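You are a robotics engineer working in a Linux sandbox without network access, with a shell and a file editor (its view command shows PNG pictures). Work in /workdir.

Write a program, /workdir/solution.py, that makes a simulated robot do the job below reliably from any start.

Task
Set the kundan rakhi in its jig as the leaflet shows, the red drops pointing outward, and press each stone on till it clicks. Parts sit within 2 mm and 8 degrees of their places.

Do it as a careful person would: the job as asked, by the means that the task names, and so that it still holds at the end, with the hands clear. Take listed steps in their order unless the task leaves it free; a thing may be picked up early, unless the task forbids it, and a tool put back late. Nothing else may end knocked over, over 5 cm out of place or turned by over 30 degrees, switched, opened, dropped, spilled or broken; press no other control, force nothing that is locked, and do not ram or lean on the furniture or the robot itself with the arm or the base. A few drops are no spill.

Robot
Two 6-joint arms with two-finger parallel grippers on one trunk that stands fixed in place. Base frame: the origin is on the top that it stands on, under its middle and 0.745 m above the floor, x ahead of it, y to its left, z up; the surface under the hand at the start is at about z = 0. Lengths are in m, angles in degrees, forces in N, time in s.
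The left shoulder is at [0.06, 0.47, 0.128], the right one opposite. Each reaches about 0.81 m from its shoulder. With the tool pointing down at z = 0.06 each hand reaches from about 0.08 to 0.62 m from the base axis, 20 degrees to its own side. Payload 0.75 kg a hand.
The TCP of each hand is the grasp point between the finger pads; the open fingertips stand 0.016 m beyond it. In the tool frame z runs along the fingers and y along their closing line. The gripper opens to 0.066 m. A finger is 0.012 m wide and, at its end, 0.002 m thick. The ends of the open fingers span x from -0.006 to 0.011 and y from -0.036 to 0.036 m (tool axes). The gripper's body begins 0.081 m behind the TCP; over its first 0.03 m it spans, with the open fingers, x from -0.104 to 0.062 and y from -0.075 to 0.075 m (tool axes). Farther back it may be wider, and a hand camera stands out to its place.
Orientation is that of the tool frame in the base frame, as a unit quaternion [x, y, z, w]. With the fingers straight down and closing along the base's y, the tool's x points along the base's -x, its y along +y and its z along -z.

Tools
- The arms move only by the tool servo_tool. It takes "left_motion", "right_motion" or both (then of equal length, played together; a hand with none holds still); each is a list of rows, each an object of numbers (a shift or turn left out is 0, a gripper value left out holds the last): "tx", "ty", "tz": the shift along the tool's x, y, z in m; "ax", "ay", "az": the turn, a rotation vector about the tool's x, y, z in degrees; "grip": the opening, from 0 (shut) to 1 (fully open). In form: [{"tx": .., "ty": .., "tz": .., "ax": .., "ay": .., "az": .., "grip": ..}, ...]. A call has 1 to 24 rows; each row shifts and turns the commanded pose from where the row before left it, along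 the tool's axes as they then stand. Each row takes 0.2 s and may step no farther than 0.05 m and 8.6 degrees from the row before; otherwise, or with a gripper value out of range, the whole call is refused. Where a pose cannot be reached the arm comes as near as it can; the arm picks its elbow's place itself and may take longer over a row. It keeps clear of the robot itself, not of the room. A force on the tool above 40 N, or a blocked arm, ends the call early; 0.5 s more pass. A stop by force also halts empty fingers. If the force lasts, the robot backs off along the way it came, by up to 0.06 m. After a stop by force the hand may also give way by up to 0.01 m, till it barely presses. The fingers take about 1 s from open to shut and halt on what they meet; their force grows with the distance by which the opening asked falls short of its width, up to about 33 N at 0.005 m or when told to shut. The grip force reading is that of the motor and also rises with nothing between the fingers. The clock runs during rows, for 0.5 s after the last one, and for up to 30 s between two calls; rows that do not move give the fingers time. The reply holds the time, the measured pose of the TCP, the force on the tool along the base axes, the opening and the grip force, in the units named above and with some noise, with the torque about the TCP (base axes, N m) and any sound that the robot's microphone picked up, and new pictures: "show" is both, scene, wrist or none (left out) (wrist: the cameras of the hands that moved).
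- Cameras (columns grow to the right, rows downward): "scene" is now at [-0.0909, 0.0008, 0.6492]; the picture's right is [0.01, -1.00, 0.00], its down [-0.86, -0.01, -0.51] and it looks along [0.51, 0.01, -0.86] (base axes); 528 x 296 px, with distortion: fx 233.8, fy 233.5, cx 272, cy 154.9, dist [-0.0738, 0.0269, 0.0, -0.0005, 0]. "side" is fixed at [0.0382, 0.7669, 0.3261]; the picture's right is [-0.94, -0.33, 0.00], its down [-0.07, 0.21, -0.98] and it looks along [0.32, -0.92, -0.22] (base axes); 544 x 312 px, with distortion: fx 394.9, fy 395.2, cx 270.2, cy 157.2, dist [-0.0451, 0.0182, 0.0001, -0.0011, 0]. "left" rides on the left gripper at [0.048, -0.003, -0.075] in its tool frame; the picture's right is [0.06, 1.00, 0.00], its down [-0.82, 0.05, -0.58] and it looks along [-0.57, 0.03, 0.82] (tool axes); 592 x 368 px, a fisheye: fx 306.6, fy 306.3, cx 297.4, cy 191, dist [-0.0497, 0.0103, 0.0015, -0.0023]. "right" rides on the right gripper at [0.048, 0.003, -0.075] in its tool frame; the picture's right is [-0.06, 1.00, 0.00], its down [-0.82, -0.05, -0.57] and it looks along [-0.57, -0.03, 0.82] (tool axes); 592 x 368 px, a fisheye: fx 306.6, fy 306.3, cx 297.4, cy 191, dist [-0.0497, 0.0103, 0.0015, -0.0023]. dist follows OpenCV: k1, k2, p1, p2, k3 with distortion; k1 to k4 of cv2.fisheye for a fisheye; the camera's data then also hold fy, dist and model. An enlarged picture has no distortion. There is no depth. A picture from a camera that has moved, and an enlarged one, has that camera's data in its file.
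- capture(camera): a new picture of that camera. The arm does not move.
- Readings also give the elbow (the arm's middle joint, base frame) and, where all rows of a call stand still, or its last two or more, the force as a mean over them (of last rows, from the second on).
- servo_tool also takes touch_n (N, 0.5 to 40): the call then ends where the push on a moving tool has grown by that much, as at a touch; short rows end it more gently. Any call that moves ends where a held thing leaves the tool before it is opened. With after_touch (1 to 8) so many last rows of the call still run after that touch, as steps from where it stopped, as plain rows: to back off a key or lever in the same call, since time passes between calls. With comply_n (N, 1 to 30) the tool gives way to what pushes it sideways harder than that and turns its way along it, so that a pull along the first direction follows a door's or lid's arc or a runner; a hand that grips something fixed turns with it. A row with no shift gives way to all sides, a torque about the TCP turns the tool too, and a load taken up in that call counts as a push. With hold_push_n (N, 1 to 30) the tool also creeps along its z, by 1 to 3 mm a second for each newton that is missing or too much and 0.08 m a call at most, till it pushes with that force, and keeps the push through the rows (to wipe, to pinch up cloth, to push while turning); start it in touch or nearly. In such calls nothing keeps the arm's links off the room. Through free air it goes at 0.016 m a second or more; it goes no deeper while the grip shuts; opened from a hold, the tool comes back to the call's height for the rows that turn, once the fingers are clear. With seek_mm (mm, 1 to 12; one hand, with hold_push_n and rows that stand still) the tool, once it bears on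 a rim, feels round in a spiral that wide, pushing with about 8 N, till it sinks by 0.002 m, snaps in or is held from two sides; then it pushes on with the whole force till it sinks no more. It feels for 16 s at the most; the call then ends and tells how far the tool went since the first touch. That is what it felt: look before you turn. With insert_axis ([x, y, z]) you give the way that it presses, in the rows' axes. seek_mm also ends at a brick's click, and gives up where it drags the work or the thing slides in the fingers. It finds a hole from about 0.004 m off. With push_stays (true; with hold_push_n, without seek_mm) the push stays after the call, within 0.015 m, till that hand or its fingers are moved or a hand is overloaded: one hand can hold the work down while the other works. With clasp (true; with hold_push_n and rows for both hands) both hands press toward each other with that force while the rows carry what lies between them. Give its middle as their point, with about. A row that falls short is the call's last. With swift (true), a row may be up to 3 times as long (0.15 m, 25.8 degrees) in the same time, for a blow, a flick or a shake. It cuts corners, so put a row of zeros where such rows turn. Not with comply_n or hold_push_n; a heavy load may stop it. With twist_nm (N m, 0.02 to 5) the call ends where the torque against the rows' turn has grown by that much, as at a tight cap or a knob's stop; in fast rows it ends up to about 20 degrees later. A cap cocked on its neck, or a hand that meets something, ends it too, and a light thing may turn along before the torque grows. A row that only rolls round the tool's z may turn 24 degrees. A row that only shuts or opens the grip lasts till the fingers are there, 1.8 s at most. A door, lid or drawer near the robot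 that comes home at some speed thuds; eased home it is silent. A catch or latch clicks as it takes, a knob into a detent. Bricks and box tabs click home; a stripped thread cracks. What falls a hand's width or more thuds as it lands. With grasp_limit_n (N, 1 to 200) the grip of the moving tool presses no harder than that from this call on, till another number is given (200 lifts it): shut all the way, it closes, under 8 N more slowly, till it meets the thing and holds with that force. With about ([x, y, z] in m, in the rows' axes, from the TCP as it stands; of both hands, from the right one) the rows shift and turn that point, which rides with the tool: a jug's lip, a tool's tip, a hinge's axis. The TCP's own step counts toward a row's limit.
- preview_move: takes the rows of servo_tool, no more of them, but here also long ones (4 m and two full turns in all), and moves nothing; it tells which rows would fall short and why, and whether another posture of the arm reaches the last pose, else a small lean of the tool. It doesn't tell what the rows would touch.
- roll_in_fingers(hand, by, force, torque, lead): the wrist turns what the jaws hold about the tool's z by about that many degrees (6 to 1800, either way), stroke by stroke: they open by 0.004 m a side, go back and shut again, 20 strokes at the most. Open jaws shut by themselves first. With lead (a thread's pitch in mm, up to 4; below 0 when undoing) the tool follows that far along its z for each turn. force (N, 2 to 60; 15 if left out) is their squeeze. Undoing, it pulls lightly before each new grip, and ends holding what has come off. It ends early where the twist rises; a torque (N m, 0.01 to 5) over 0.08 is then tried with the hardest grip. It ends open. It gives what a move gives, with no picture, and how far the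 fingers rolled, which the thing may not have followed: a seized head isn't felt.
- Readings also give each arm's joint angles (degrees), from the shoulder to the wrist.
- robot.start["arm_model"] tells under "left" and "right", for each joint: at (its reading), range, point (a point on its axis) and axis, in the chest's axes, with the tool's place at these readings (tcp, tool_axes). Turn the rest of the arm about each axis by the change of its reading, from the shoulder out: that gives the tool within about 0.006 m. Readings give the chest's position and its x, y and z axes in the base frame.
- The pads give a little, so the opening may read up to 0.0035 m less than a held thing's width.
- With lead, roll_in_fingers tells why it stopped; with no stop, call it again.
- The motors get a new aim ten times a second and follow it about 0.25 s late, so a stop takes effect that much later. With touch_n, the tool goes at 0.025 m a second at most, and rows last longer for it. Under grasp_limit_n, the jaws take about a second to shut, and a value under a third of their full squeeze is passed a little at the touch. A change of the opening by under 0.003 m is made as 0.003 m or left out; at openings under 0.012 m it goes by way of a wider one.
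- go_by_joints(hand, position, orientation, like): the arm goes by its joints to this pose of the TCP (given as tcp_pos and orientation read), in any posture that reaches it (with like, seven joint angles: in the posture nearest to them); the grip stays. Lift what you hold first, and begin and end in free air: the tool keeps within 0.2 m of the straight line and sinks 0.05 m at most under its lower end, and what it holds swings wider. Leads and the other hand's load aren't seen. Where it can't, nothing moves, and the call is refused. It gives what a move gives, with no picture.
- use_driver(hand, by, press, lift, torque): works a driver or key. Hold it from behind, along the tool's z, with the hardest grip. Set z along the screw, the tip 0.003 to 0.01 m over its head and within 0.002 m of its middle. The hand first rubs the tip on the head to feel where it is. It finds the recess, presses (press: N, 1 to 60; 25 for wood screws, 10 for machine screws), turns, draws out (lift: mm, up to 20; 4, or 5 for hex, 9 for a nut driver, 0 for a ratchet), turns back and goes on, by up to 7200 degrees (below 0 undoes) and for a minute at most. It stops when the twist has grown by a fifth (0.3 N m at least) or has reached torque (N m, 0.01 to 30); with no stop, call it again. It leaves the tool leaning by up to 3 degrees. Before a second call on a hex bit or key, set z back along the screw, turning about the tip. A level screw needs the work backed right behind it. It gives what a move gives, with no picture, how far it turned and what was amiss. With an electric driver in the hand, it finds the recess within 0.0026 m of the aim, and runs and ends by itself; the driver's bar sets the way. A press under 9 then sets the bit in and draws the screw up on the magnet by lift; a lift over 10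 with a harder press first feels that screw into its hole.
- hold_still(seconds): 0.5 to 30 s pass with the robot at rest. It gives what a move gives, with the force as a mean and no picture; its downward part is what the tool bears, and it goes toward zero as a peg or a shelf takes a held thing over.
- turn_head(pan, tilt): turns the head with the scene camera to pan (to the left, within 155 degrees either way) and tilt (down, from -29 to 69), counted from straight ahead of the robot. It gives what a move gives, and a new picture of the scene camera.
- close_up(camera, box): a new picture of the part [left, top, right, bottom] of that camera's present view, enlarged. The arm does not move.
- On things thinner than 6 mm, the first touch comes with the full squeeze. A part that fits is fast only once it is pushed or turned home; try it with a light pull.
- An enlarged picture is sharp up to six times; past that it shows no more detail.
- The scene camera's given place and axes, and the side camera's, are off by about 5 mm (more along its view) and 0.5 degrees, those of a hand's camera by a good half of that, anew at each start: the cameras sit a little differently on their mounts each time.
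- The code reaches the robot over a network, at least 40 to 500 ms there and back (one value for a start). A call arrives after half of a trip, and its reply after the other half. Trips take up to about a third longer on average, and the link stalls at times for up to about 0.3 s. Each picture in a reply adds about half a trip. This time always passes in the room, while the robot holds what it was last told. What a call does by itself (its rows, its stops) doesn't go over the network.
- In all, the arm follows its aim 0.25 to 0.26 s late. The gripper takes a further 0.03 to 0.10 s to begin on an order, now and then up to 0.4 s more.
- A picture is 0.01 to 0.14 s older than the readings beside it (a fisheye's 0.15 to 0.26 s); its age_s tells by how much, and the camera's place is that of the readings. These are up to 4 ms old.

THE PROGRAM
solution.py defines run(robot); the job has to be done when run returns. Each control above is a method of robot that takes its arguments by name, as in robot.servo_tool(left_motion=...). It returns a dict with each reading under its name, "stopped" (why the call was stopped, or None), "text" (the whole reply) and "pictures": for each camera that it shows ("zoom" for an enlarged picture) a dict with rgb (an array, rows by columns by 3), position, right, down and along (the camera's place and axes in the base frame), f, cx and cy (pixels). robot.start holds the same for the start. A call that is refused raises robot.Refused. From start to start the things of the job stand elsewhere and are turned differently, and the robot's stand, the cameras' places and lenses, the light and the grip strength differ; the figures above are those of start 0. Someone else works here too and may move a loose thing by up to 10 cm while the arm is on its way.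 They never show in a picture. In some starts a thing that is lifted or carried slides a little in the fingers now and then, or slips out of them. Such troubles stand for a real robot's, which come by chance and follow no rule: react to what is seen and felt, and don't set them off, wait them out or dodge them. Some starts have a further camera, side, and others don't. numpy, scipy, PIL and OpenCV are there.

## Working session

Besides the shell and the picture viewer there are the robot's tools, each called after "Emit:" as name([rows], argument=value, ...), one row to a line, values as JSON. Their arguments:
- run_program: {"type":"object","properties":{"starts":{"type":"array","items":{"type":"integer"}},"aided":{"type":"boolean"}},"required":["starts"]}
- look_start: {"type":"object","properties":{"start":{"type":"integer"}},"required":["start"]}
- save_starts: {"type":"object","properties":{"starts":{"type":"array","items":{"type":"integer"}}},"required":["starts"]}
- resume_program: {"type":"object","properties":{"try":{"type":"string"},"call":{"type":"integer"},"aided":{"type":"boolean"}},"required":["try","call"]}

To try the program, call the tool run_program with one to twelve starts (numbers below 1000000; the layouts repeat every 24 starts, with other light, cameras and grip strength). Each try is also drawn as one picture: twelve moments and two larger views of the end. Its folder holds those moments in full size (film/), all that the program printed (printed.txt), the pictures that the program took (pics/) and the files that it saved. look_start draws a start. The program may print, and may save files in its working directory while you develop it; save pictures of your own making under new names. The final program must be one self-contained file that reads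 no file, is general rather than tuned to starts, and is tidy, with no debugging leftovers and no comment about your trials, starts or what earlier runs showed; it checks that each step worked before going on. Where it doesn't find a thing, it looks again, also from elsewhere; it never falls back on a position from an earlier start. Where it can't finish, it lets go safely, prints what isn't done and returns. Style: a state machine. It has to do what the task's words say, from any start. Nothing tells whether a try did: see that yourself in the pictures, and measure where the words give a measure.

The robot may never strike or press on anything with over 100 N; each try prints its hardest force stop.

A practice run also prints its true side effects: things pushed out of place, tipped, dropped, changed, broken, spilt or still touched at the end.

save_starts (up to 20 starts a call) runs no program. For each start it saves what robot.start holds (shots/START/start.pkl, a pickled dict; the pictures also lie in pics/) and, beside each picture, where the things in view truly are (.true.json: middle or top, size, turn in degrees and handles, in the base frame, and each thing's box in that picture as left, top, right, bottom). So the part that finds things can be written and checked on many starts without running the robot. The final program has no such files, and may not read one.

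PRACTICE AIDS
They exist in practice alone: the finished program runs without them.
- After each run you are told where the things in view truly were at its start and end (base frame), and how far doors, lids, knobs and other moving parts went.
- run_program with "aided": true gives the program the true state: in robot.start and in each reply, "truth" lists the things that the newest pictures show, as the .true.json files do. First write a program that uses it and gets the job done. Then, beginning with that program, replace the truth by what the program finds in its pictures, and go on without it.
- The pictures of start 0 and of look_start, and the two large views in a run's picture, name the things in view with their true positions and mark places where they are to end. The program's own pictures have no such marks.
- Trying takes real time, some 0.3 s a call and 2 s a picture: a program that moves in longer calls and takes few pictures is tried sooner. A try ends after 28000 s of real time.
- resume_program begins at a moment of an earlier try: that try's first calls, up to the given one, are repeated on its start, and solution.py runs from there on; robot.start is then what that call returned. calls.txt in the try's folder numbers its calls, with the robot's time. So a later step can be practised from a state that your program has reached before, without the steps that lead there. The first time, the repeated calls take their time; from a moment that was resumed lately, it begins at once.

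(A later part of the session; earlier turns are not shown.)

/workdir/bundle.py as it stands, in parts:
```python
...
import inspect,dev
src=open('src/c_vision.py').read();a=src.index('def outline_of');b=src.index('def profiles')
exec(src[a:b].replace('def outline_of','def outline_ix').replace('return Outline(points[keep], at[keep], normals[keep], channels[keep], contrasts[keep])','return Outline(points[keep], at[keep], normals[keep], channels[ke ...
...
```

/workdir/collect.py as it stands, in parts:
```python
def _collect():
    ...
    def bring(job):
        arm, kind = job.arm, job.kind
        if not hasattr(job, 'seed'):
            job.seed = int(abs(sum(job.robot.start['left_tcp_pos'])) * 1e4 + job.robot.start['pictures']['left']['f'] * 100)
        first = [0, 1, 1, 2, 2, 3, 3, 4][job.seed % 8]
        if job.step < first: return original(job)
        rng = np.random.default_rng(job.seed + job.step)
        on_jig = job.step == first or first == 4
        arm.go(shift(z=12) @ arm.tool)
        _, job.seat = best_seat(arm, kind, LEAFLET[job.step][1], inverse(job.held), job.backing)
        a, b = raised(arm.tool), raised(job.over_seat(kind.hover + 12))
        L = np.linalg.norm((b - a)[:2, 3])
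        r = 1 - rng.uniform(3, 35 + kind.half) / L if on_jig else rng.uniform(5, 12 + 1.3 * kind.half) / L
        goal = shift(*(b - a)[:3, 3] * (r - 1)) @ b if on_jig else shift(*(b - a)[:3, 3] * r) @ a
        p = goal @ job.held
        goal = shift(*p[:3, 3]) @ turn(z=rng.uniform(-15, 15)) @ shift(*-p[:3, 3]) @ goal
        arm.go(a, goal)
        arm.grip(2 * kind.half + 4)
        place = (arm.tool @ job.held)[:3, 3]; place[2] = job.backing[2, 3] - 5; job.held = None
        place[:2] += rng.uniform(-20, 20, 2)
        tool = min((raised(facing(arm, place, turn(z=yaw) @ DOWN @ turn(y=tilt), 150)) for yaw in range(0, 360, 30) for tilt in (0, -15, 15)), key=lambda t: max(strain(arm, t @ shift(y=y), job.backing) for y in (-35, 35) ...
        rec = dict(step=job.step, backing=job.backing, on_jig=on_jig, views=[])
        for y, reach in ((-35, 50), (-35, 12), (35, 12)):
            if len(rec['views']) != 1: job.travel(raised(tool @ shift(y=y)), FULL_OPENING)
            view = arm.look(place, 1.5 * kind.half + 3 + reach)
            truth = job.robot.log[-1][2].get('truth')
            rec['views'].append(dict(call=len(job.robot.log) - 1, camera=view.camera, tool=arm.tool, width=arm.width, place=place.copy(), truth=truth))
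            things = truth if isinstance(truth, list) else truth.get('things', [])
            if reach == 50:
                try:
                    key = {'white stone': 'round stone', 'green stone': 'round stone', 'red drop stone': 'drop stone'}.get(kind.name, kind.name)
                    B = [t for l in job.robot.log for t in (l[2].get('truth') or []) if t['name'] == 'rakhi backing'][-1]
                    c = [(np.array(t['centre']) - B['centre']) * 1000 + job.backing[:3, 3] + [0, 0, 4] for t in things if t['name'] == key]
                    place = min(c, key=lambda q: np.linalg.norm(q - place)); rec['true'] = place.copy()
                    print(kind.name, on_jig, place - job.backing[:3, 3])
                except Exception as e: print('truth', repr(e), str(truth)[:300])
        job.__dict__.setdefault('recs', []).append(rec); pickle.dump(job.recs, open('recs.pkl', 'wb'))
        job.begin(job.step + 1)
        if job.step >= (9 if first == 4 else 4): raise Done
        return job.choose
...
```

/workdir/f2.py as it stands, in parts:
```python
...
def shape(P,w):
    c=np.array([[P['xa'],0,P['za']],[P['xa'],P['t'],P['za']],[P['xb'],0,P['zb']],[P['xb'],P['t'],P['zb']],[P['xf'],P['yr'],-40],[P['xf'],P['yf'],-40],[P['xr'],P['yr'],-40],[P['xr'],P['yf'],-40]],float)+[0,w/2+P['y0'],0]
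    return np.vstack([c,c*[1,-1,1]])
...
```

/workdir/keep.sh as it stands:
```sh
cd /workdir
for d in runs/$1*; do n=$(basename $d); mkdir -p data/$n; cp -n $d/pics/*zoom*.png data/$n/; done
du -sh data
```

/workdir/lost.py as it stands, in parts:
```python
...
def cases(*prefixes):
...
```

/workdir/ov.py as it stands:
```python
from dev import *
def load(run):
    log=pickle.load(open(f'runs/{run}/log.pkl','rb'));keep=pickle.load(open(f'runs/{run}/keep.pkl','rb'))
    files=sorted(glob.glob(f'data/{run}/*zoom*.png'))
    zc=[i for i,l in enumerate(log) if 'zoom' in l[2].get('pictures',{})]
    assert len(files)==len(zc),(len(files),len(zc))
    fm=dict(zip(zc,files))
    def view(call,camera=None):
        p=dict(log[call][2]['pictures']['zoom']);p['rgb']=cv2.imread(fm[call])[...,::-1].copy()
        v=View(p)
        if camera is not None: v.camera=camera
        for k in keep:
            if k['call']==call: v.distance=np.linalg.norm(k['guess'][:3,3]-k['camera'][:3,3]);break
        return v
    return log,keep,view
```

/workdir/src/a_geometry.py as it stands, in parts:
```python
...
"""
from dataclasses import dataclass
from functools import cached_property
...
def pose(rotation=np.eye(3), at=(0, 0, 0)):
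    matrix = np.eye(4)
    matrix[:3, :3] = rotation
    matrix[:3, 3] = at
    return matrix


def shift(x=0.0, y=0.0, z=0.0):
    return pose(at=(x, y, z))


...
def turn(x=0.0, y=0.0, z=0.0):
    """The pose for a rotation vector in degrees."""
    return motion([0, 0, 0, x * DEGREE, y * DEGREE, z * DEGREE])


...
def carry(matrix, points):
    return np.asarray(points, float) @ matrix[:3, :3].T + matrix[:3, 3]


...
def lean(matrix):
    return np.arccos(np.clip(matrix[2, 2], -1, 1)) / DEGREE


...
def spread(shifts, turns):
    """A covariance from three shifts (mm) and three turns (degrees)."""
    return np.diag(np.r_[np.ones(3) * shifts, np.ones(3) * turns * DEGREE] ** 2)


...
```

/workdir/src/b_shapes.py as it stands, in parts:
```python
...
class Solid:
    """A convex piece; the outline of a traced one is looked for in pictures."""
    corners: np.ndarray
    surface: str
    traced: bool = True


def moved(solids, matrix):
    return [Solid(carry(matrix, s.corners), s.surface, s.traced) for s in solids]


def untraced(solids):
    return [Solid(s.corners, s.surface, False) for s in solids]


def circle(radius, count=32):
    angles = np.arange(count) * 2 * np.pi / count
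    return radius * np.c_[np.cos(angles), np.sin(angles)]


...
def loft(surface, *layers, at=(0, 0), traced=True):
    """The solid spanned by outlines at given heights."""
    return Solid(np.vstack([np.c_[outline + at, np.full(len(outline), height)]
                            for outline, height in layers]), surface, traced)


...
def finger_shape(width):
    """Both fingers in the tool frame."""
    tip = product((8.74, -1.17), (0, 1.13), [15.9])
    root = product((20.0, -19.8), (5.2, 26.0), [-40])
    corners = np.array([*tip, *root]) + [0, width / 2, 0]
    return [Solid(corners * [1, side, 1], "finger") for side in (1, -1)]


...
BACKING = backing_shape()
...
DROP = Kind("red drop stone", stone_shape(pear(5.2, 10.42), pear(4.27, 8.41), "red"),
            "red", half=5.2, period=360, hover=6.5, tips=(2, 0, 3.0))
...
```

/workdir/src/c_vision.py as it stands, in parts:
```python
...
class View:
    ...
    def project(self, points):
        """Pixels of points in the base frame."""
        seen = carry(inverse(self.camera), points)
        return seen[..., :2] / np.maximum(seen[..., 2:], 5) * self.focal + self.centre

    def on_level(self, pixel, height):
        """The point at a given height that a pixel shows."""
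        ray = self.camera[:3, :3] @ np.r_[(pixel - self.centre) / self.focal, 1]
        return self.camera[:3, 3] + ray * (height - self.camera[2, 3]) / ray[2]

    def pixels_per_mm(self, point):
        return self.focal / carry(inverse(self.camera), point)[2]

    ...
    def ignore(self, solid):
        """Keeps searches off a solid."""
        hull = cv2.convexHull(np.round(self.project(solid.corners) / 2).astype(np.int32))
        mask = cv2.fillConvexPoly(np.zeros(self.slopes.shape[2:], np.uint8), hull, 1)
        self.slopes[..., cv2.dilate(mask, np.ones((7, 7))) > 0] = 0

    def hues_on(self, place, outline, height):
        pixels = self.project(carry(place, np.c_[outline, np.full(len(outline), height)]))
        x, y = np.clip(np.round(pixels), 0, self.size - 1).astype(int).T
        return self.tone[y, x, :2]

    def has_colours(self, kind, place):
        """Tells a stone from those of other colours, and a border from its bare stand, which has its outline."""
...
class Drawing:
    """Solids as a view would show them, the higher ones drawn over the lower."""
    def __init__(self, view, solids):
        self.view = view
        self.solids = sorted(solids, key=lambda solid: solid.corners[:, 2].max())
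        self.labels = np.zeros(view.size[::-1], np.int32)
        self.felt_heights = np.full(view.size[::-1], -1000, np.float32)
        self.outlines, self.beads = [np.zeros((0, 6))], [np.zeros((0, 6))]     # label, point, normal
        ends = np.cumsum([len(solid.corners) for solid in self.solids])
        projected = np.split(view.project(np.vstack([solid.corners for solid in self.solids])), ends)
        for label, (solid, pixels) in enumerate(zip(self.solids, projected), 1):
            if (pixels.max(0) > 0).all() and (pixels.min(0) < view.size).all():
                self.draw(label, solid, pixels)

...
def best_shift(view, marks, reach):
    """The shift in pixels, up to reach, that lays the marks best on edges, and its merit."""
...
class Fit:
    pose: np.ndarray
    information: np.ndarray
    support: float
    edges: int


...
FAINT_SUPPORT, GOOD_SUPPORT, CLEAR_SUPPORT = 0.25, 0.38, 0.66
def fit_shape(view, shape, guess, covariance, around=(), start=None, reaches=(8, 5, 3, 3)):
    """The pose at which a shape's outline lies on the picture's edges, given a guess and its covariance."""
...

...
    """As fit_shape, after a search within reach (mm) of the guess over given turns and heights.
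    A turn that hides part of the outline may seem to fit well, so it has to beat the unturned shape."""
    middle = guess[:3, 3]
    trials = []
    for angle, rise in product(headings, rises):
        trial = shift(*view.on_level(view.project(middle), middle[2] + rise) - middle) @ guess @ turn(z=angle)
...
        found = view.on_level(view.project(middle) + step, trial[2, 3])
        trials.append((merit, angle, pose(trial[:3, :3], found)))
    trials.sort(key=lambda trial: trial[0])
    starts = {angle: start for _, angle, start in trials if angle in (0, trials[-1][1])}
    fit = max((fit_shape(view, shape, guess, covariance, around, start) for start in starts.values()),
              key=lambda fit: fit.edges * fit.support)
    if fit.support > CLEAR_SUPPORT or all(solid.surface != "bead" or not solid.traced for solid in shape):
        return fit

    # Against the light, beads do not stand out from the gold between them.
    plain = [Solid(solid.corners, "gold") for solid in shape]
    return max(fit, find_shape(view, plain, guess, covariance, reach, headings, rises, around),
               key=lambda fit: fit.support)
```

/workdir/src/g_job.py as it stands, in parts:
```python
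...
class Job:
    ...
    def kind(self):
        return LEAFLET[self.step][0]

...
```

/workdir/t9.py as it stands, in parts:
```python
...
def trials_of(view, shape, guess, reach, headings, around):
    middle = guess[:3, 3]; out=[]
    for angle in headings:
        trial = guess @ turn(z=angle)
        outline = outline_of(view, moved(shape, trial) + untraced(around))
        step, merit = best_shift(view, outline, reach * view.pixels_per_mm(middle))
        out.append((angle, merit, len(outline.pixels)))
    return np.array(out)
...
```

View /workdir/pics/lost.png

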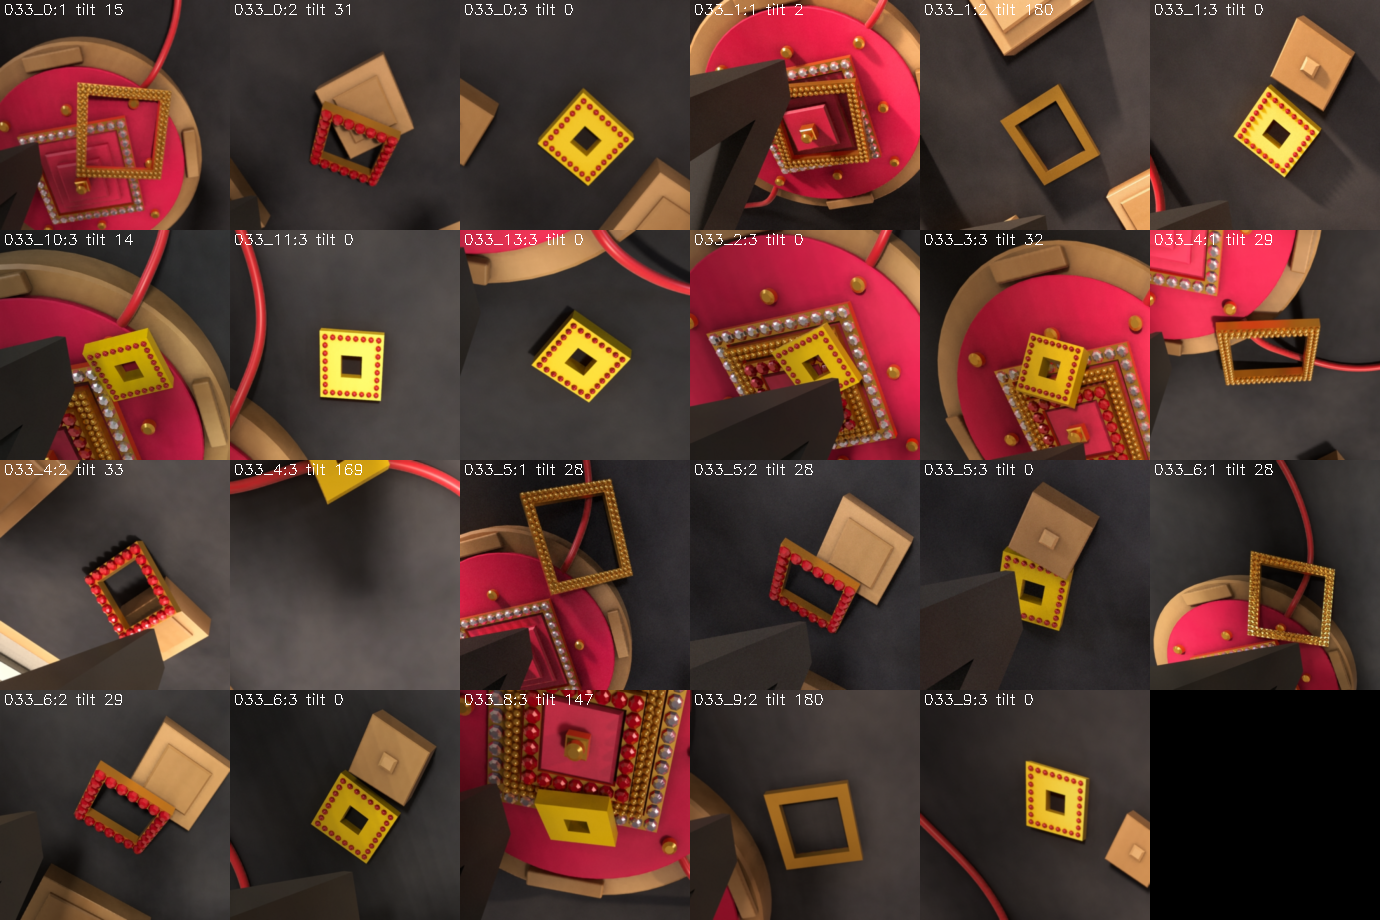

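```bash
cd /workdir && sed -i 's/first = \[0, 1, 1, 2, 2, 3, 3, 4\]\[job.seed % 8\]/first = [0, 0, 0, 4, 4, 4, 4, 4][job.seed % 8]/; s/t @ shift(y=y)/t @ shift(-25, y)/; s/tool @ shift(y=y)/tool @ shift(-25, y)/; s/(9 if first == 4 else 4)/(11 if first == 4 else 2)/; s/on_jig = job.step == first or first == 4/on_jig = job.step in (first, 6, 9)/' collect.py && cat src/[a-z]_*.py rec.py collect.py > solution.py && python3 -m py_compile solution.py
```

```text
(no output)
```

Emit:
run_program(starts=[0,1,4,5,2,3,10], aided=true)

```text
start 0: the program ran to its end; ended at 146 s after 73 calls; force stops 0; side effects: none; picture: runs/034_start0/film.png
truly, at the start (base frame, m): crystal border middle [0.385, 0.195, 0.023], turned -90.0 degrees; ball chain border middle [0.303, 0.27, 0.023], turned -90.0 degrees; ruby border middle [0.385, 0.27, 0.023], turned -90.0 degrees; centre tile middle [0.315, 0.197, 0.022], turned -90.0 degrees; drop stone middle [0.408, -0.045, 0.024], turned 0.0 degrees; drop stone middle [0.408, -0.125, 0.024], turned 0.0 degrees; drop stone middle [0.364, -0.085, 0.024], turned 0.0 degrees; drop stone middle [0.32, -0.165, 0.024], turned 0.0 degrees; round stone middle [0.405, -0.085, 0.024], turned -90.0 degrees; round stone middle [0.361, -0.165, 0.024], turned -90.0 degrees; round stone middle [0.317, -0.045, 0.024], turned -90.0 degrees; round stone middle [0.317, -0.125, 0.024], turned -90.0 degrees; round stone middle [0.361, -0.125, 0.024], turned -90.0 degrees; rakhi backing middle [0.298, 0.065, 0.034], turned -90.0 degrees; rakhi tie middle [0.255, 0.169, 0.014]; rakhi board middle [0.323, 0.065, 0.014], turned -90.0 degrees
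truly, at the end (base frame, m): crystal border middle [0.312, 0.086, 0.034], turned -135.0 degrees; ball chain border middle [0.259, 0.226, 0.013], turned -27.0 degrees; ruby border middle [0.385, 0.27, 0.023], turned -90.0 degrees; centre tile middle [0.315, 0.197, 0.022], turned -90.0 degrees; drop stone middle [0.408, -0.045, 0.024], turned 0.0 degrees; drop stone middle [0.408, -0.125, 0.024], turned 0.0 degrees; drop stone middle [0.364, -0.085, 0.024], turned 0.0 degrees; drop stone middle [0.32, -0.165, 0.024], turned 0.0 degrees; round stone middle [0.405, -0.085, 0.024], turned -90.0 degrees; round stone middle [0.361, -0.165, 0.024], turned -90.0 degrees; round stone middle [0.317, -0.045, 0.024], turned -90.0 degrees; round stone middle [0.317, -0.125, 0.024], turned -90.0 degrees; round stone middle [0.361, -0.125, 0.024], turned -90.0 degrees; rakhi tie middle [0.255, 0.169, 0.014]; rakhi backing middle [0.298, 0.065, 0.034], turned -90.0 degrees; rakhi board middle [0.323, 0.065, 0.014], turned -90.0 degrees
crystal border True [14. 22.  4.]
ball chain border False [-39. 161. -17.]

start 1: the program ran to its end; ended at 142 s after 80 calls; force stops 0; side effects: none; picture: runs/034_start1/film.png
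truly, at the start (base frame, m): crystal border middle [0.385, 0.145, 0.023], turned -90.0 degrees; ball chain border middle [0.303, 0.22, 0.023], turned -90.0 degrees; ruby border middle [0.385, 0.22, 0.023], turned -90.0 degrees; centre tile middle [0.315, 0.147, 0.022], turned -90.0 degrees; drop stone middle [0.408, -0.095, 0.024], turned 0.0 degrees; drop stone middle [0.408, -0.175, 0.024], turned 0.0 degrees; drop stone middle [0.364, -0.135, 0.024], turned 0.0 degrees; drop stone middle [0.32, -0.215, 0.024], turned 0.0 degrees; round stone middle [0.405, -0.135, 0.024], turned -90.0 degrees; round stone middle [0.361, -0.215, 0.024], turned -90.0 degrees; round stone middle [0.317, -0.095, 0.024], turned -90.0 degrees; round stone middle [0.317, -0.175, 0.024], turned -90.0 degrees; round stone middle [0.361, -0.175, 0.024], turned -90.0 degrees; rakhi backing middle [0.298, 0.015, 0.034], turned -90.0 degrees; rakhi tie middle [0.255, 0.119, 0.014]; rakhi board middle [0.323, 0.015, 0.014], turned -90.0 degrees
truly, at the end (base frame, m): crystal border middle [0.31, 0.037, 0.034], turned -36.0 degrees; ball chain border middle [0.301, 0.155, 0.02], turned 57.0 degrees; ruby border middle [0.385, 0.22, 0.023], turned -90.0 degrees; centre tile middle [0.316, 0.146, 0.022], turned -88.0 degrees; drop stone middle [0.408, -0.095, 0.024], turned 0.0 degrees; drop stone middle [0.408, -0.175, 0.024], turned 0.0 degrees; drop stone middle [0.364, -0.135, 0.024], turned 0.0 degrees; drop stone middle [0.32, -0.215, 0.024], turned 0.0 degrees; round stone middle [0.405, -0.135, 0.024], turned -90.0 degrees; round stone middle [0.361, -0.215, 0.024], turned -90.0 degrees; round stone middle [0.317, -0.095, 0.024], turned -90.0 degrees; round stone middle [0.317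, -0.175, 0.024], turned -90.0 degrees; round stone middle [0.361, -0.175, 0.024], turned -90.0 degrees; rakhi tie middle [0.255, 0.119, 0.014]; rakhi backing middle [0.298, 0.015, 0.034], turned -90.0 degrees; rakhi board middle [0.323, 0.015, 0.014], turned -90.0 degrees
crystal border True [13. 23.  4.]
ball chain border False [  3. 140. -10.]

start 4: the program ran to its end; ended at 153 s after 77 calls; force stops 0; side effects: none; picture: runs/034_start4/film.png
truly, at the start (base frame, m): crystal border middle [0.335, -0.005, 0.023], turned -90.0 degrees; ball chain border middle [0.253, 0.07, 0.023], turned -90.0 degrees; ruby border middle [0.335, 0.07, 0.023], turned -90.0 degrees; centre tile middle [0.265, -0.003, 0.022], turned -90.0 degrees; drop stone middle [0.358, -0.245, 0.024], turned 0.0 degrees; drop stone middle [0.358, -0.325, 0.024], turned 0.0 degrees; drop stone middle [0.314, -0.285, 0.024], turned 0.0 degrees; drop stone middle [0.27, -0.365, 0.024], turned 0.0 degrees; round stone middle [0.355, -0.285, 0.024], turned -90.0 degrees; round stone middle [0.311, -0.365, 0.024], turned -90.0 degrees; round stone middle [0.267, -0.245, 0.024], turned -90.0 degrees; round stone middle [0.267, -0.325, 0.024], turned -90.0 degrees; round stone middle [0.311, -0.325, 0.024], turned -90.0 degrees; rakhi tie middle [0.208, -0.237, 0.014]; rakhi backing middle [0.248, -0.135, 0.034], turned -90.0 degrees; orange t-shirt middle [0.271, 0.304, 0.032], its own corners (two of the hem, then the upper outer ends) [[0.192, 0.3, 0.001], [0.264, 0.308, 0.001], [0.32, 0.206, 0.001], [0.216, 0.381, 0.001]], the middle of its top edge [0.355, 0.282, 0.005], 20% lying open
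truly, at the end (base frame, m): crystal border middle [0.25, -0.133, 0.031], turned -134.0 degrees; ball chain border middle [0.265, 0.048, 0.02], turned -110.0 degrees; ruby border middle [0.335, 0.07, 0.023], turned -90.0 degrees; centre tile middle [0.265, -0.003, 0.022], turned -90.0 degrees; drop stone middle [0.358, -0.245, 0.024], turned 0.0 degrees; drop stone middle [0.358, -0.325, 0.024], turned 0.0 degrees; drop stone middle [0.314, -0.285, 0.024], turned 0.0 degrees; drop stone middle [0.27, -0.365, 0.024], turned 0.0 degrees; round stone middle [0.355, -0.285, 0.024], turned -90.0 degrees; round stone middle [0.311, -0.365, 0.024], turned -90.0 degrees; round stone middle [0.267, -0.245, 0.024], turned -90.0 degrees; round stone middle [0.267, -0.325, 0.024], turned -90.0 degrees; round stone middle [0.311, -0.325, 0.024], turned -90.0 degrees; rakhi tie middle [0.205, -0.031, 0.014]; rakhi board middle [0.273, -0.135, 0.014], turned -90.0 degrees; rakhi backing middle [0.248, -0.135, 0.034], turned -90.0 degrees
crystal border True [2. 2. 1.]
ball chain border False [ 17. 183. -10.]

start 5: the program ran to its end; ended at 124 s after 73 calls; force stops 0; side effects: none; picture: runs/034_start5/film.png
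truly, at the start (base frame, m): crystal border middle [0.385, 0.095, 0.023], turned -90.0 degrees; ball chain border middle [0.303, 0.17, 0.023], turned -90.0 degrees; ruby border middle [0.385, 0.17, 0.023], turned -90.0 degrees; centre tile middle [0.315, 0.097, 0.022], turned -90.0 degrees; drop stone middle [0.408, -0.145, 0.024], turned 0.0 degrees; drop stone middle [0.408, -0.225, 0.024], turned 0.0 degrees; drop stone middle [0.364, -0.185, 0.024], turned 0.0 degrees; drop stone middle [0.32, -0.265, 0.024], turned 0.0 degrees; round stone middle [0.405, -0.185, 0.024], turned -90.0 degrees; round stone middle [0.361, -0.265, 0.024], turned -90.0 degrees; round stone middle [0.317, -0.145, 0.024], turned -90.0 degrees; round stone middle [0.317, -0.225, 0.024], turned -90.0 degrees; round stone middle [0.361, -0.225, 0.024], turned -90.0 degrees; rakhi tie middle [0.255, 0.069, 0.014]; rakhi backing middle [0.298, -0.035, 0.034], turned -90.0 degrees; rakhi board middle [0.323, -0.035, 0.014], turned -90.0 degrees
truly, at the end (base frame, m): crystal border middle [0.298, -0.035, 0.03], turned -45.0 degrees; ball chain border middle [0.3, 0.15, 0.02], turned -85.0 degrees; ruby border middle [0.385, 0.17, 0.023], turned -90.0 degrees; centre tile middle [0.315, 0.097, 0.022], turned -90.0 degrees; drop stone middle [0.408, -0.145, 0.024], turned 0.0 degrees; drop stone middle [0.408, -0.225, 0.024], turned 0.0 degrees; drop stone middle [0.364, -0.185, 0.024], turned 0.0 degrees; drop stone middle [0.32, -0.265, 0.024], turned 0.0 degrees; round stone middle [0.405, -0.185, 0.024], turned -90.0 degrees; round stone middle [0.361, -0.265, 0.024], turned -90.0 degrees; round stone middle [0.317, -0.145, 0.024], turned -90.0 degrees; round stone middle [0.317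, -0.225, 0.024], turned -90.0 degrees; round stone middle [0.361, -0.225, 0.024], turned -90.0 degrees; rakhi tie middle [0.255, 0.069, 0.014]; rakhi board middle [0.323, -0.035, 0.014], turned -90.0 degrees; rakhi backing middle [0.298, -0.035, 0.034], turned -90.0 degrees
crystal border True [ 0.  0. -0.]
ball chain border False [  2. 185. -10.]

start 2: the program ran to its end; ended at 506 s after 360 calls; force stops 0; side effects: none; picture: runs/034_start2/film.png
truly, at the start (base frame, m): crystal border middle [0.385, 0.195, 0.023], turned -90.0 degrees; ball chain border middle [0.303, 0.27, 0.023], turned -90.0 degrees; ruby border middle [0.385, 0.27, 0.023], turned -90.0 degrees; centre tile middle [0.315, 0.197, 0.022], turned -90.0 degrees; drop stone middle [0.408, -0.045, 0.024], turned 0.0 degrees; drop stone middle [0.408, -0.125, 0.024], turned 0.0 degrees; drop stone middle [0.364, -0.085, 0.024], turned 0.0 degrees; drop stone middle [0.32, -0.165, 0.024], turned 0.0 degrees; round stone middle [0.405, -0.085, 0.024], turned -90.0 degrees; round stone middle [0.361, -0.165, 0.024], turned -90.0 degrees; round stone middle [0.317, -0.045, 0.024], turned -90.0 degrees; round stone middle [0.317, -0.125, 0.024], turned -90.0 degrees; round stone middle [0.361, -0.125, 0.024], turned -90.0 degrees; rakhi backing middle [0.298, 0.065, 0.034], turned -90.0 degrees; rakhi tie middle [0.255, 0.169, 0.014]; rakhi board middle [0.323, 0.065, 0.014], turned -90.0 degrees
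truly, at the end (base frame, m): crystal border middle [0.298, 0.066, 0.03], turned -136.0 degrees; ball chain border middle [0.298, 0.066, 0.033], turned -135.0 degrees; ruby border middle [0.298, 0.065, 0.036], turned -135.0 degrees; centre tile middle [0.298, 0.066, 0.038], turned -135.0 degrees; drop stone middle [0.389, -0.05, 0.014], turned 24.0 degrees; drop stone middle [0.4, -0.111, 0.014], turned 3.0 degrees; drop stone middle [0.349, -0.091, 0.014], turned 33.0 degrees; drop stone middle [0.353, 0.042, 0.014], turned -46.0 degrees; round stone middle [0.405, -0.085, 0.024], turned -90.0 degrees; round stone middle [0.359, -0.151, 0.014], turned -106.0 degrees; round stone middle [0.334, 0.054, 0.031], turned -55.0 degrees; round stone middle [0.317, -0.125, 0.024], turned -90.0 degrees; round stone middle [0.308, 0.033, 0.031], turned -87.0 degrees; rakhi tie middle [0.258, -0.037, 0.014]; rakhi backing middle [0.298, 0.066, 0.034], turned -90.0 degrees; rakhi board middle [0.323, 0.065, 0.014], turned -90.0 degrees
white stone True [ 10. -33.   1.]
red drop stone False [ 102. -177.  -16.]
red drop stone True [ 55. -23. -16.]
red drop stone False [  51. -157.  -16.]
red drop stone False [  91. -116.  -16.]
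green stone True [ 36. -12.   1.]
green stone False [  61. -217.  -16.]

start 3: the program ran to its end; ended at 509 s after 335 calls; force stops 0; side effects: none; picture: runs/034_start3/film.png
truly, at the start (base frame, m): crystal border middle [0.385, 0.195, 0.023], turned -90.0 degrees; ball chain border middle [0.303, 0.27, 0.023], turned -90.0 degrees; ruby border middle [0.385, 0.27, 0.023], turned -90.0 degrees; centre tile middle [0.315, 0.197, 0.022], turned -90.0 degrees; drop stone middle [0.408, -0.045, 0.024], turned 0.0 degrees; drop stone middle [0.408, -0.125, 0.024], turned 0.0 degrees; drop stone middle [0.364, -0.085, 0.024], turned 0.0 degrees; drop stone middle [0.32, -0.165, 0.024], turned 0.0 degrees; round stone middle [0.405, -0.085, 0.024], turned -90.0 degrees; round stone middle [0.361, -0.165, 0.024], turned -90.0 degrees; round stone middle [0.317, -0.045, 0.024], turned -90.0 degrees; round stone middle [0.317, -0.125, 0.024], turned -90.0 degrees; round stone middle [0.361, -0.125, 0.024], turned -90.0 degrees; rakhi backing middle [0.298, 0.065, 0.034], turned -90.0 degrees; rakhi tie middle [0.255, 0.169, 0.014]; rakhi board middle [0.323, 0.065, 0.014], turned -90.0 degrees
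truly, at the end (base frame, m): crystal border middle [0.297, 0.064, 0.03], turned -135.0 degrees; ball chain border middle [0.298, 0.064, 0.033], turned -135.0 degrees; ruby border middle [0.298, 0.065, 0.036], turned -135.0 degrees; centre tile middle [0.298, 0.065, 0.038], turned -45.0 degrees; drop stone middle [0.393, -0.035, 0.014], turned 9.0 degrees; drop stone middle [0.4, -0.107, 0.014], turned 8.0 degrees; drop stone middle [0.348, -0.066, 0.014], turned -5.0 degrees; drop stone middle [0.319, 0.01, 0.014], turned -54.0 degrees; round stone middle [0.405, -0.085, 0.024], turned -90.0 degrees; round stone middle [0.361, -0.165, 0.024], turned -90.0 degrees; round stone middle [0.334, 0.055, 0.031], turned -32.0 degrees; round stone middle [0.315, -0.109, 0.014], turned -91.0 degrees; round stone middle [0.235, -0.16, 0.015], turned 45.0 degrees; rakhi tie middle [0.257, -0.038, 0.014]; rakhi backing middle [0.298, 0.064, 0.034], turned -90.0 degrees; rakhi board middle [0.323, 0.065, 0.014], turned -90.0 degrees
white stone True [  19. -109.   -6.]
red drop stone False [ 102. -171.  -16.]
red drop stone True [ 21. -54. -16.]
red drop stone False [  50. -130.  -16.]
red drop stone False [ 95. -99. -16.]
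green stone True [36. -9.  1.]
green stone False [  17. -173.  -16.]

start 10: the program ran to its end; ended at 529 s after 366 calls; force stops 0; side effects: none; picture: runs/034_start10/film.png
truly, at the start (base frame, m): crystal border middle [0.435, 0.145, 0.023], turned -90.0 degrees; ball chain border middle [0.353, 0.22, 0.023], turned -90.0 degrees; ruby border middle [0.435, 0.22, 0.023], turned -90.0 degrees; centre tile middle [0.365, 0.147, 0.022], turned -90.0 degrees; drop stone middle [0.458, -0.095, 0.024], turned 0.0 degrees; drop stone middle [0.458, -0.175, 0.024], turned 0.0 degrees; drop stone middle [0.414, -0.135, 0.024], turned 0.0 degrees; drop stone middle [0.37, -0.215, 0.024], turned 0.0 degrees; round stone middle [0.455, -0.135, 0.024], turned -90.0 degrees; round stone middle [0.411, -0.215, 0.024], turned -90.0 degrees; round stone middle [0.367, -0.095, 0.024], turned -90.0 degrees; round stone middle [0.367, -0.175, 0.024], turned -90.0 degrees; round stone middle [0.411, -0.175, 0.024], turned -90.0 degrees; rakhi tie middle [0.305, 0.119, 0.014]; rakhi backing middle [0.348, 0.015, 0.034], turned -90.0 degrees; rakhi board middle [0.373, 0.015, 0.014], turned -90.0 degrees
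truly, at the end (base frame, m): crystal border middle [0.348, 0.016, 0.03], turned -135.0 degrees; ball chain border middle [0.348, 0.016, 0.033], turned -135.0 degrees; ruby border middle [0.348, 0.016, 0.036], turned -135.0 degrees; centre tile middle [0.348, 0.015, 0.038], turned -45.0 degrees; drop stone middle [0.408, -0.055, 0.014], turned -121.0 degrees; drop stone middle [0.452, -0.164, 0.014], turned 4.0 degrees; drop stone middle [0.383, -0.086, 0.014], turned -11.0 degrees; drop stone middle [0.371, -0.077, 0.014], turned -65.0 degrees; round stone middle [0.455, -0.135, 0.024], turned -90.0 degrees; round stone middle [0.412, -0.215, 0.024], turned -85.0 degrees; round stone middle [0.382, -0.016, 0.031], turned 36.0 degrees; round stone middle [0.401, -0.213, 0.014], turned 156.0 degrees; round stone middle [0.349, 0.007, 0.044], turned -96.0 degrees; rakhi tie middle [0.307, -0.087, 0.014]; rakhi backing middle [0.348, 0.016, 0.034], turned -90.0 degrees; rakhi board middle [0.373, 0.015, 0.014], turned -90.0 degrees
white stone True [ 1. -9. 14.]
red drop stone False [ 104. -180.  -16.]
red drop stone True [ 23. -93. -16.]
red drop stone False [  66. -151.   -6.]
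red drop stone False [ 104. -180.  -16.]
green stone True [ 34. -32.   1.]
green stone False [  53. -229.  -16.]
```

```bash
cd /workdir && sh keep.sh 034 && python3 lost.py 034
```

```text
1.1G	data
```

View /workdir/pics/lost.png

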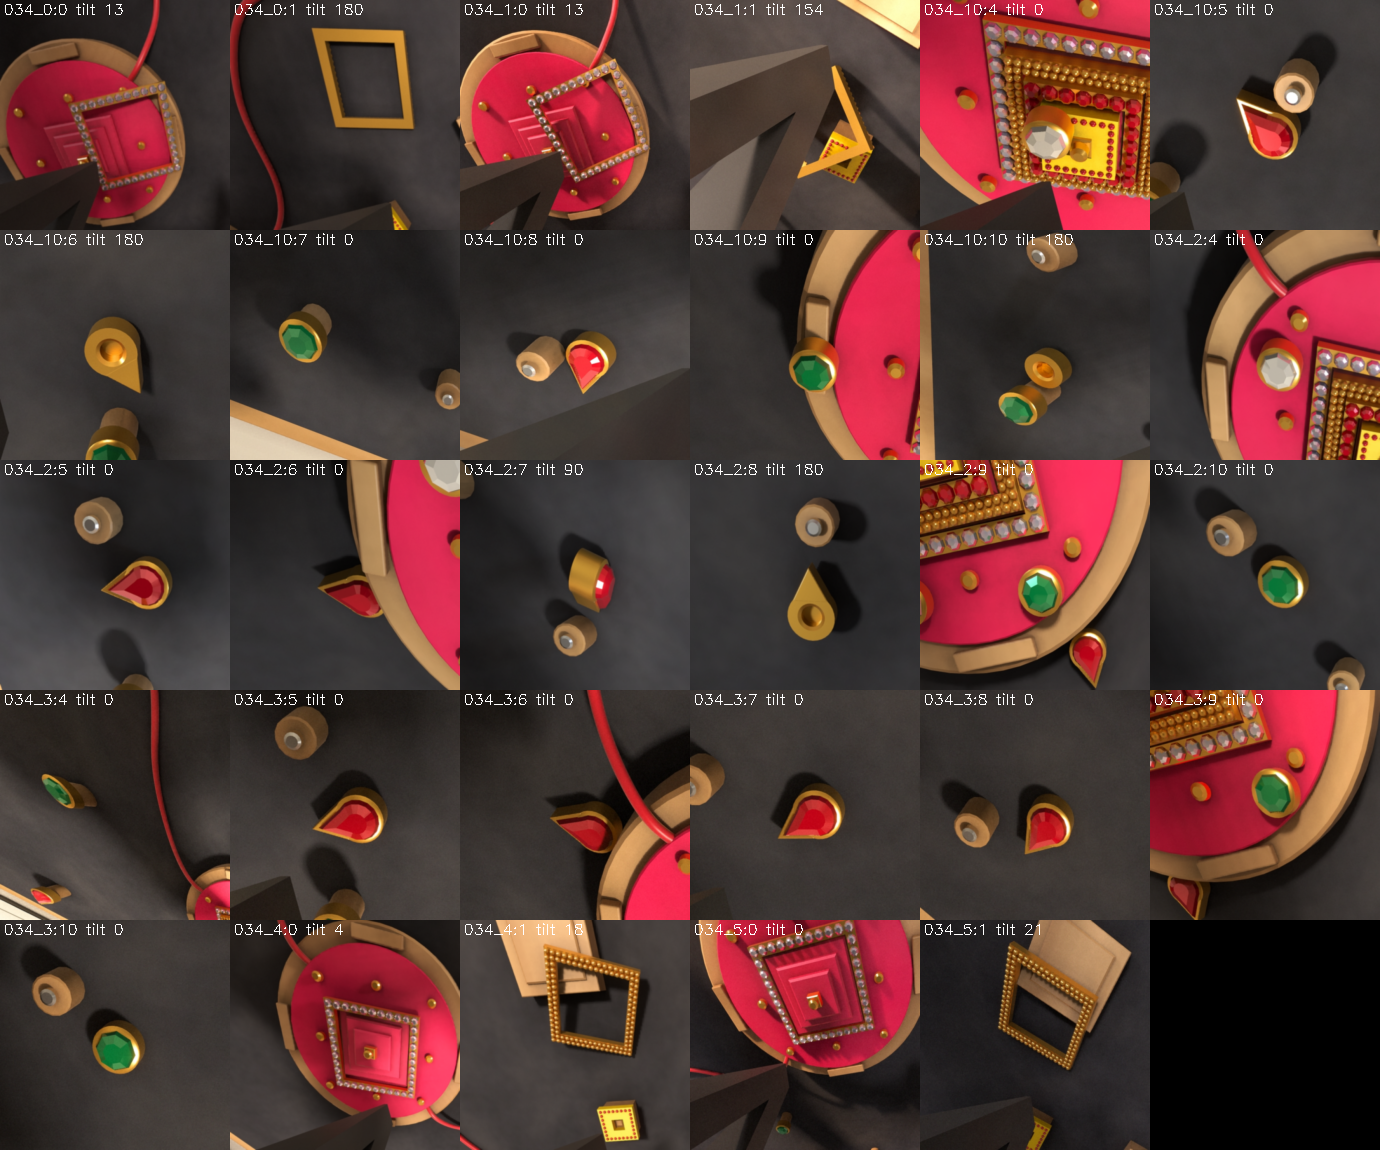

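```bash
cd /workdir && python3 - <<'E'
p='src/c_vision.py';s=open(p).read()
a=s.index('def find_shape(')
s=s[:a]+'''def trials_of(view, shape, guess, reach, turns, rises, around):
    """The guess with each of some turns and rises, shifted within reach (mm) to where it matches; the best first."""
    middle = guess[:3, 3]
    pixel, trials = view.project(middle), []
    for turned, rise in product(turns, rises):
        trial = pose((guess @ turned)[:3, :3], view.on_level(pixel, middle[2] + rise))
        marks = Drawing(view, moved(shape, trial) + untraced(around)).marks()
        step, merit = best_shift(view, marks, reach * view.pixels_per_mm(middle))
        trials.append((merit, pose(trial[:3, :3], view.on_level(pixel + step, trial[2, 3]))))
    return [trial for _, trial in sorted(trials, key=lambda trial: -trial[0])]


def find_shape(view, shape, guess, covariance, reach, headings=(0,), rises=(0,), around=()):
    """As fit_shape, after a search near the guess.
    A turn that hides part of the outline may seem to fit well, so it has to beat the unturned shape."""
    best, *others = trials_of(view, shape, guess, reach, [turn(z=angle) for angle in headings], rises, around)
    unturned = next(trial for trial in (best, *others) if np.allclose(trial[:3, :3], guess[:3, :3]))
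    fit = max((fit_shape(view, shape, guess, covariance, around, start)
               for start in ([best] if best is unturned else [best, unturned])), key=lambda fit: fit.merit)
    if fit.support > CLEAR_SUPPORT or not any(solid.surface == "bead" and solid.traced for solid in shape):
        return fit

    # Against the light, beads do not stand out from the gold between them.
    plain = [Solid(solid.corners, "gold") for solid in shape]
    return max(fit, find_shape(view, plain, guess, covariance, reach, headings, rises, around),
               key=lambda fit: fit.support)
'''
s=s.replace('''    support: float
    edges: int
''','''    support: float      # the share of the marks that the picture bears out
    edges: int          # their number

    @property
    def merit(self):
        return self.edges * self.support
''')
s=s.replace('''    def hues_on(self''','''    def backdrop(self, solids):
        """Solids that look the same in this view, but lie behind everything else."""
        return [Solid(2 * solid.corners - self.camera[:3, 3], solid.surface, False) for solid in solids]

    def hues_on(self''')
open(p,'w').write(s)
E
cat > t17.py <<'E'
from lost import *
from multiprocessing import Pool
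cv2.setNumThreads(1)
CASES=[r for r in cases('033','034') if r['name'] not in ('034_3:4','034_10:7')]
def err(r,P):
    c=carry(P,(2.6 if r['kind'] is DROP else 0,0,4.1 if r['kind'].is_stone else 2.5));return c-r['true']-[0,0,3]
def one(i):
    r=CASES[i];kind=r['kind'];v,fing,place=r['get'](0);t=time.time()
    for s in r['built']: v.ignore(s)
    tilts=[(0,0)] if kind.is_stone else [(0,0),*circle(15,6),*circle(29,10)]
    turns=[turn(*tl)@turn(z=a) for tl in tilts for a in range(0,kind.period,15 if kind.is_stone else 6)]
    T=trials_of(v,kind.shape,shift(*place),50,turns,(-10,0,10),fing)
    ok=[k for k,P in enumerate(T) if np.linalg.norm(v.project(err(r,P)+r['true']+[0,0,3])-v.project(r['true']+[0,0,3]))/v.pixels_per_mm(place)<4]
    s=f"{r['name']:10s} tilt {r['t']['tilt']:3d} off {np.linalg.norm((place-r['true'])[:2]):3.0f} rank {ok[:3]} "
    if ok: s+=f"{err(r,T[ok[0]])} lean {lean(T[ok[0]]):.0f} col {v.has_colours(kind,T[ok[0]])}"
    print(s,'%.0fs'%(time.time()-t),flush=True)
    return T
if __name__=='__main__':
    with Pool(2) as p: pickle.dump(p.map(one,range(len(CASES)),1),open('t17.pkl','wb'))
E
OMP_NUM_THREADS=1 OPENBLAS_NUM_THREADS=1 timeout 570 python3 t17.py
```

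```text
033_0:2    tilt  31 off  24 rank [2, 6, 14] [ 1.02 -1.77  5.5 ] lean 0 col True 10s
033_0:3    tilt   0 off  29 rank [0, 1, 2] [-8.84  0.95 22.19] lean 29 col True 9s
033_0:1    tilt  15 off  25 rank [0, 1, 3] [ 11.84   1.05 -19.81] lean 29 col True 26s
033_1:2    tilt 180 off  22 rank [0, 1, 2] [-6.49 -1.47 21.19] lean 29 col True 10s
033_1:3    tilt   0 off  12 rank [0, 1, 2] [-8.2   2.29 22.19] lean 29 col True 9s
033_1:1    tilt   2 off  26 rank [1, 2, 3] [ 12.76 -11.83 -20.81] lean 29 col True 30s
033_10:3   tilt  14 off   8 rank [0, 1, 2] [ 10.53  -3.84 -16.81] lean 29 col True 9s
033_11:3   tilt   0 off  36 rank [0, 1, 2] [-8.77  0.15 22.19] lean 29 col True 12s
033_13:3   tilt   0 off  41 rank [0, 1, 2] [-0.63  0.11  2.19] lean 29 col True 10s
033_2:3    tilt   0 off   9 rank []  11s
033_3:3    tilt  32 off  28 rank [301, 629, 717] [-1.95  1.71 -1.81] lean 29 col True 10s
033_4:2    tilt  33 off  21 rank [0, 1, 2] [ 0.65 -0.01 -4.5 ] lean 0 col True 12s
033_4:3    tilt 169 off  78 rank []  13s
033_4:1    tilt  29 off  29 rank [0, 1, 2] [-0.98  0.63  2.19] lean 29 col True 28s
033_5:2    tilt  28 off  11 rank [0, 1, 2] [-4.37  1.26  6.19] lean 29 col True 10s
033_5:3    tilt   0 off  18 rank [0, 1, 2] [-3.37 -0.36  2.19] lean 29 col True 8s
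033_5:1    tilt  28 off  36 rank [0, 3, 5] [-3.88 -1.32 11.19] lean 29 col True 23s
033_6:2    tilt  29 off  13 rank [0, 2, 3] [ 0.05  0.49 -4.81] lean 29 col True 10s
033_6:3    tilt   0 off  15 rank [0, 1, 2] [-3.68  2.72 12.19] lean 29 col True 10s
033_6:1    tilt  28 off  20 rank [0, 1, 2] [-2.41  1.6   9.19] lean 29 col True 29s
033_8:3    tilt 147 off  18 rank [9, 10, 11] [  2.71   9.51 -21.81] lean 29 col True 8s
033_9:2    tilt 180 off  13 rank [0, 1, 2] [ 0.74 -2.92  1.19] lean 29 col True 8s
033_9:3    tilt   0 off  49 rank [6, 7, 10] [ 0.1  -0.04 22.19] lean 29 col True 7s
034_0:0    tilt  13 off  14 rank [0, 1, 2] [ 5.51 -1.9  -9.59] lean 15 col True 10s
034_1:0    tilt  13 off  11 rank [0, 2, 3] [ 4.06 -0.39 -9.59] lean 15 col True 11s
034_0:1    tilt 180 off  33 rank [0, 1, 2] [-0.87  0.27 21.19] lean 29 col True 20s
034_10:4   tilt   0 off  13 rank []  0s
034_10:5   tilt   0 off  20 rank [0, 1, 2] [ 4.95  1.66 12.1 ] lean 0 col False 0s
034_10:6   tilt 180 off  40 rank []  0s
034_10:8   tilt   0 off  53 rank [0, 1, 2] [1.94 1.64 2.1 ] lean 0 col True 0s
034_10:9   tilt   0 off   9 rank [0, 1, 2] [ 0.03  3.57 -4.9 ] lean 0 col True 0s
034_10:10  tilt 180 off  66 rank []  0s
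034_2:4    tilt   0 off  11 rank [0, 1, 2] [-0.17 -2.78  5.1 ] lean 0 col True 0s
034_2:5    tilt   0 off   5 rank [0, 1, 2] [-2.2 -1.9  2.1] lean 0 col True 0s
034_2:6    tilt   0 off  29 rank [0, 14, 15] [-0.36 -2.18  2.1 ] lean 0 col True 0s
034_2:7    tilt  90 off  19 rank [0, 3, 5] [-2.   -1.73  2.1 ] lean 0 col False 1s
034_2:8    tilt 180 off  12 rank [50, 51, 55] [-1.43  1.43 12.1 ] lean 0 col False 1s
034_2:9    tilt   0 off  15 rank [0, 1, 2] [ 2.52  0.17 -4.9 ] lean 0 col True 0s
034_2:10   tilt   0 off  11 rank [0, 1, 2] [-2.79 -1.54  2.1 ] lean 0 col True 0s
034_3:5    tilt   0 off  18 rank [0, 1, 2] [1.06 0.58 2.1 ] lean 0 col True 1s
034_3:6    tilt   0 off  22 rank [0, 1, 2] [ 0.2  -1.09  2.1 ] lean 0 col True 1s
034_3:7    tilt   0 off  18 rank [0, 1, 2] [ 1.41 -0.35  2.1 ] lean 0 col True 1s
034_3:8    tilt   0 off  10 rank [0, 1, 2] [ 0.12 -0.22  2.1 ] lean 0 col True 1s
034_3:9    tilt   0 off  19 rank [0, 1, 2] [-1.11 -0.42  5.1 ] lean 0 col True 0s
034_3:10   tilt   0 off   7 rank [0, 1, 2] [ 1.23 -0.06  2.1 ] lean 0 col True 0s
034_4:0    tilt   4 off  11 rank [0, 1, 2] [-1.19 -2.75  3.19] lean 29 col True 11s
034_1:1    tilt 154 off  69 rank [0, 1, 4] [ 3.44  0.26 -5.81] lean 29 col True 20s
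034_5:0    tilt   0 off  17 rank [0, 1, 2] [-3.35  1.69  4.41] lean 15 col True 10s
034_4:1    tilt  18 off  23 rank [0, 1, 6] [-2.61  1.3  14.41] lean 15 col True 27s
034_5:1    tilt  21 off   7 rank [0, 1, 2] [-4.07  0.15  4.19] lean 29 col True 28s
```

```bash
cd /workdir && python3 - <<'E'
def rep(a,b):
    global s
    assert s.count(a)==1,(s.count(a),a)
    s=s.replace(a,b)
p='src/a_geometry.py';s=open(p).read()
rep('import dataclass','import dataclass, replace')
open(p,'w').write(s)
p='src/b_shapes.py';s=open(p).read()
rep('''    surface: str
    traced: bool = True
''','''    surface: str
    top: float      # its height, any lean aside: what is higher hides what is lower
    traced: bool = True
''')
rep('Solid(carry(matrix, s.corners), s.surface, s.traced)','Solid(carry(matrix, s.corners), s.surface, s.top + matrix[2, 3], s.traced)')
rep('Solid(s.corners, s.surface, False)','Solid(s.corners, s.surface, s.top, False)')
rep('''    return Solid(np.vstack([np.c_[outline + at, np.full(len(outline), height)]
                            for outline, height in layers]), surface, traced)
''','''    corners = np.vstack([np.c_[outline + at, np.full(len(outline), height)] for outline, height in layers])
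    return Solid(corners, surface, corners[:, 2].max(), traced)
''')
rep('Solid(corners * [1, side, 1], "finger")','Solid(corners * [1, side, 1], "finger", 40)')
open(p,'w').write(s)
p='src/c_vision.py';s=open(p).read()
rep('Solid(2 * solid.corners - self.camera[:3, 3], solid.surface, False)','Solid(2 * solid.corners - self.camera[:3, 3], solid.surface, solid.top - 100)')
rep('key=lambda solid: solid.corners[:, 2].max())','key=lambda solid: solid.top)')
rep('Solid(solid.corners, "gold")','replace(solid, surface="gold")')
open(p,'w').write(s)
E
cat > t18.py <<'E'
from t17 import *
def fallen(v,kind,guess,around,behind,K=3):
    tilts=[(0,0)] if kind.is_stone else [(0,0),*circle(15,6),*circle(29,10)]
    turns=[turn(*tl)@turn(z=a) for tl in tilts for a in range(0,kind.period,15 if kind.is_stone else 6)]
    T=trials_of(v,kind.shape,guess,10,turns,(-10,0,10),around)
    fits=[]
    for P in T[:K]:
        for step in (6,3):
            P=trials_of(v,kind.shape,P,3,[turn(x,y,z/2) for x,y,z in product((-step,0,step),repeat=3)],(-step*.7,0,step*.7),around)[0]
        fits.append(fit_shape(v,kind.shape,P,spread(4,6),around+behind))
    return fits
def one(i):
    r=CASES[i];kind=r['kind'];s=f"{r['name']:9s} {r['t']['tilt']:3d}";t=time.time();out=[]
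    for j in (1,2):
        v,fing,place=r['get'](j)
        for b in r['built']: v.ignore(b)
        g=shift(*v.on_level(v.project(place),r['backing'][2,3]-5))
        fits=fallen(v,kind,g,fing,v.backdrop(moved(BACKING,r['backing'])+r['built']))
        f=max(fits,key=lambda f:f.merit);out.append(f)
        s+=f" | {np.round(err(r,f.pose),1)} lean {lean(f.pose):.0f} sup {f.support:.2f} {f.edges} #{[x is f for x in fits].index(True)} {'' if v.has_colours(kind,f.pose) else 'NOCOL'}"
    print(s,'%.0fs'%(time.time()-t),flush=True)
    return out
if __name__=='__main__':
    with Pool(2) as p: pickle.dump(p.map(one,[i for i,r in enumerate(CASES) if not r['kind'].is_stone],1),open('t18.pkl','wb'))
E
export OMP_NUM_THREADS=1 OPENBLAS_NUM_THREADS=1; python3 t18.py > t18.out 2>&1; cat t18.out
```

```text
Still running in the background as job /tmp/bash_jobs.1000/fd8f4f1fcba7 (pid 3248).
```

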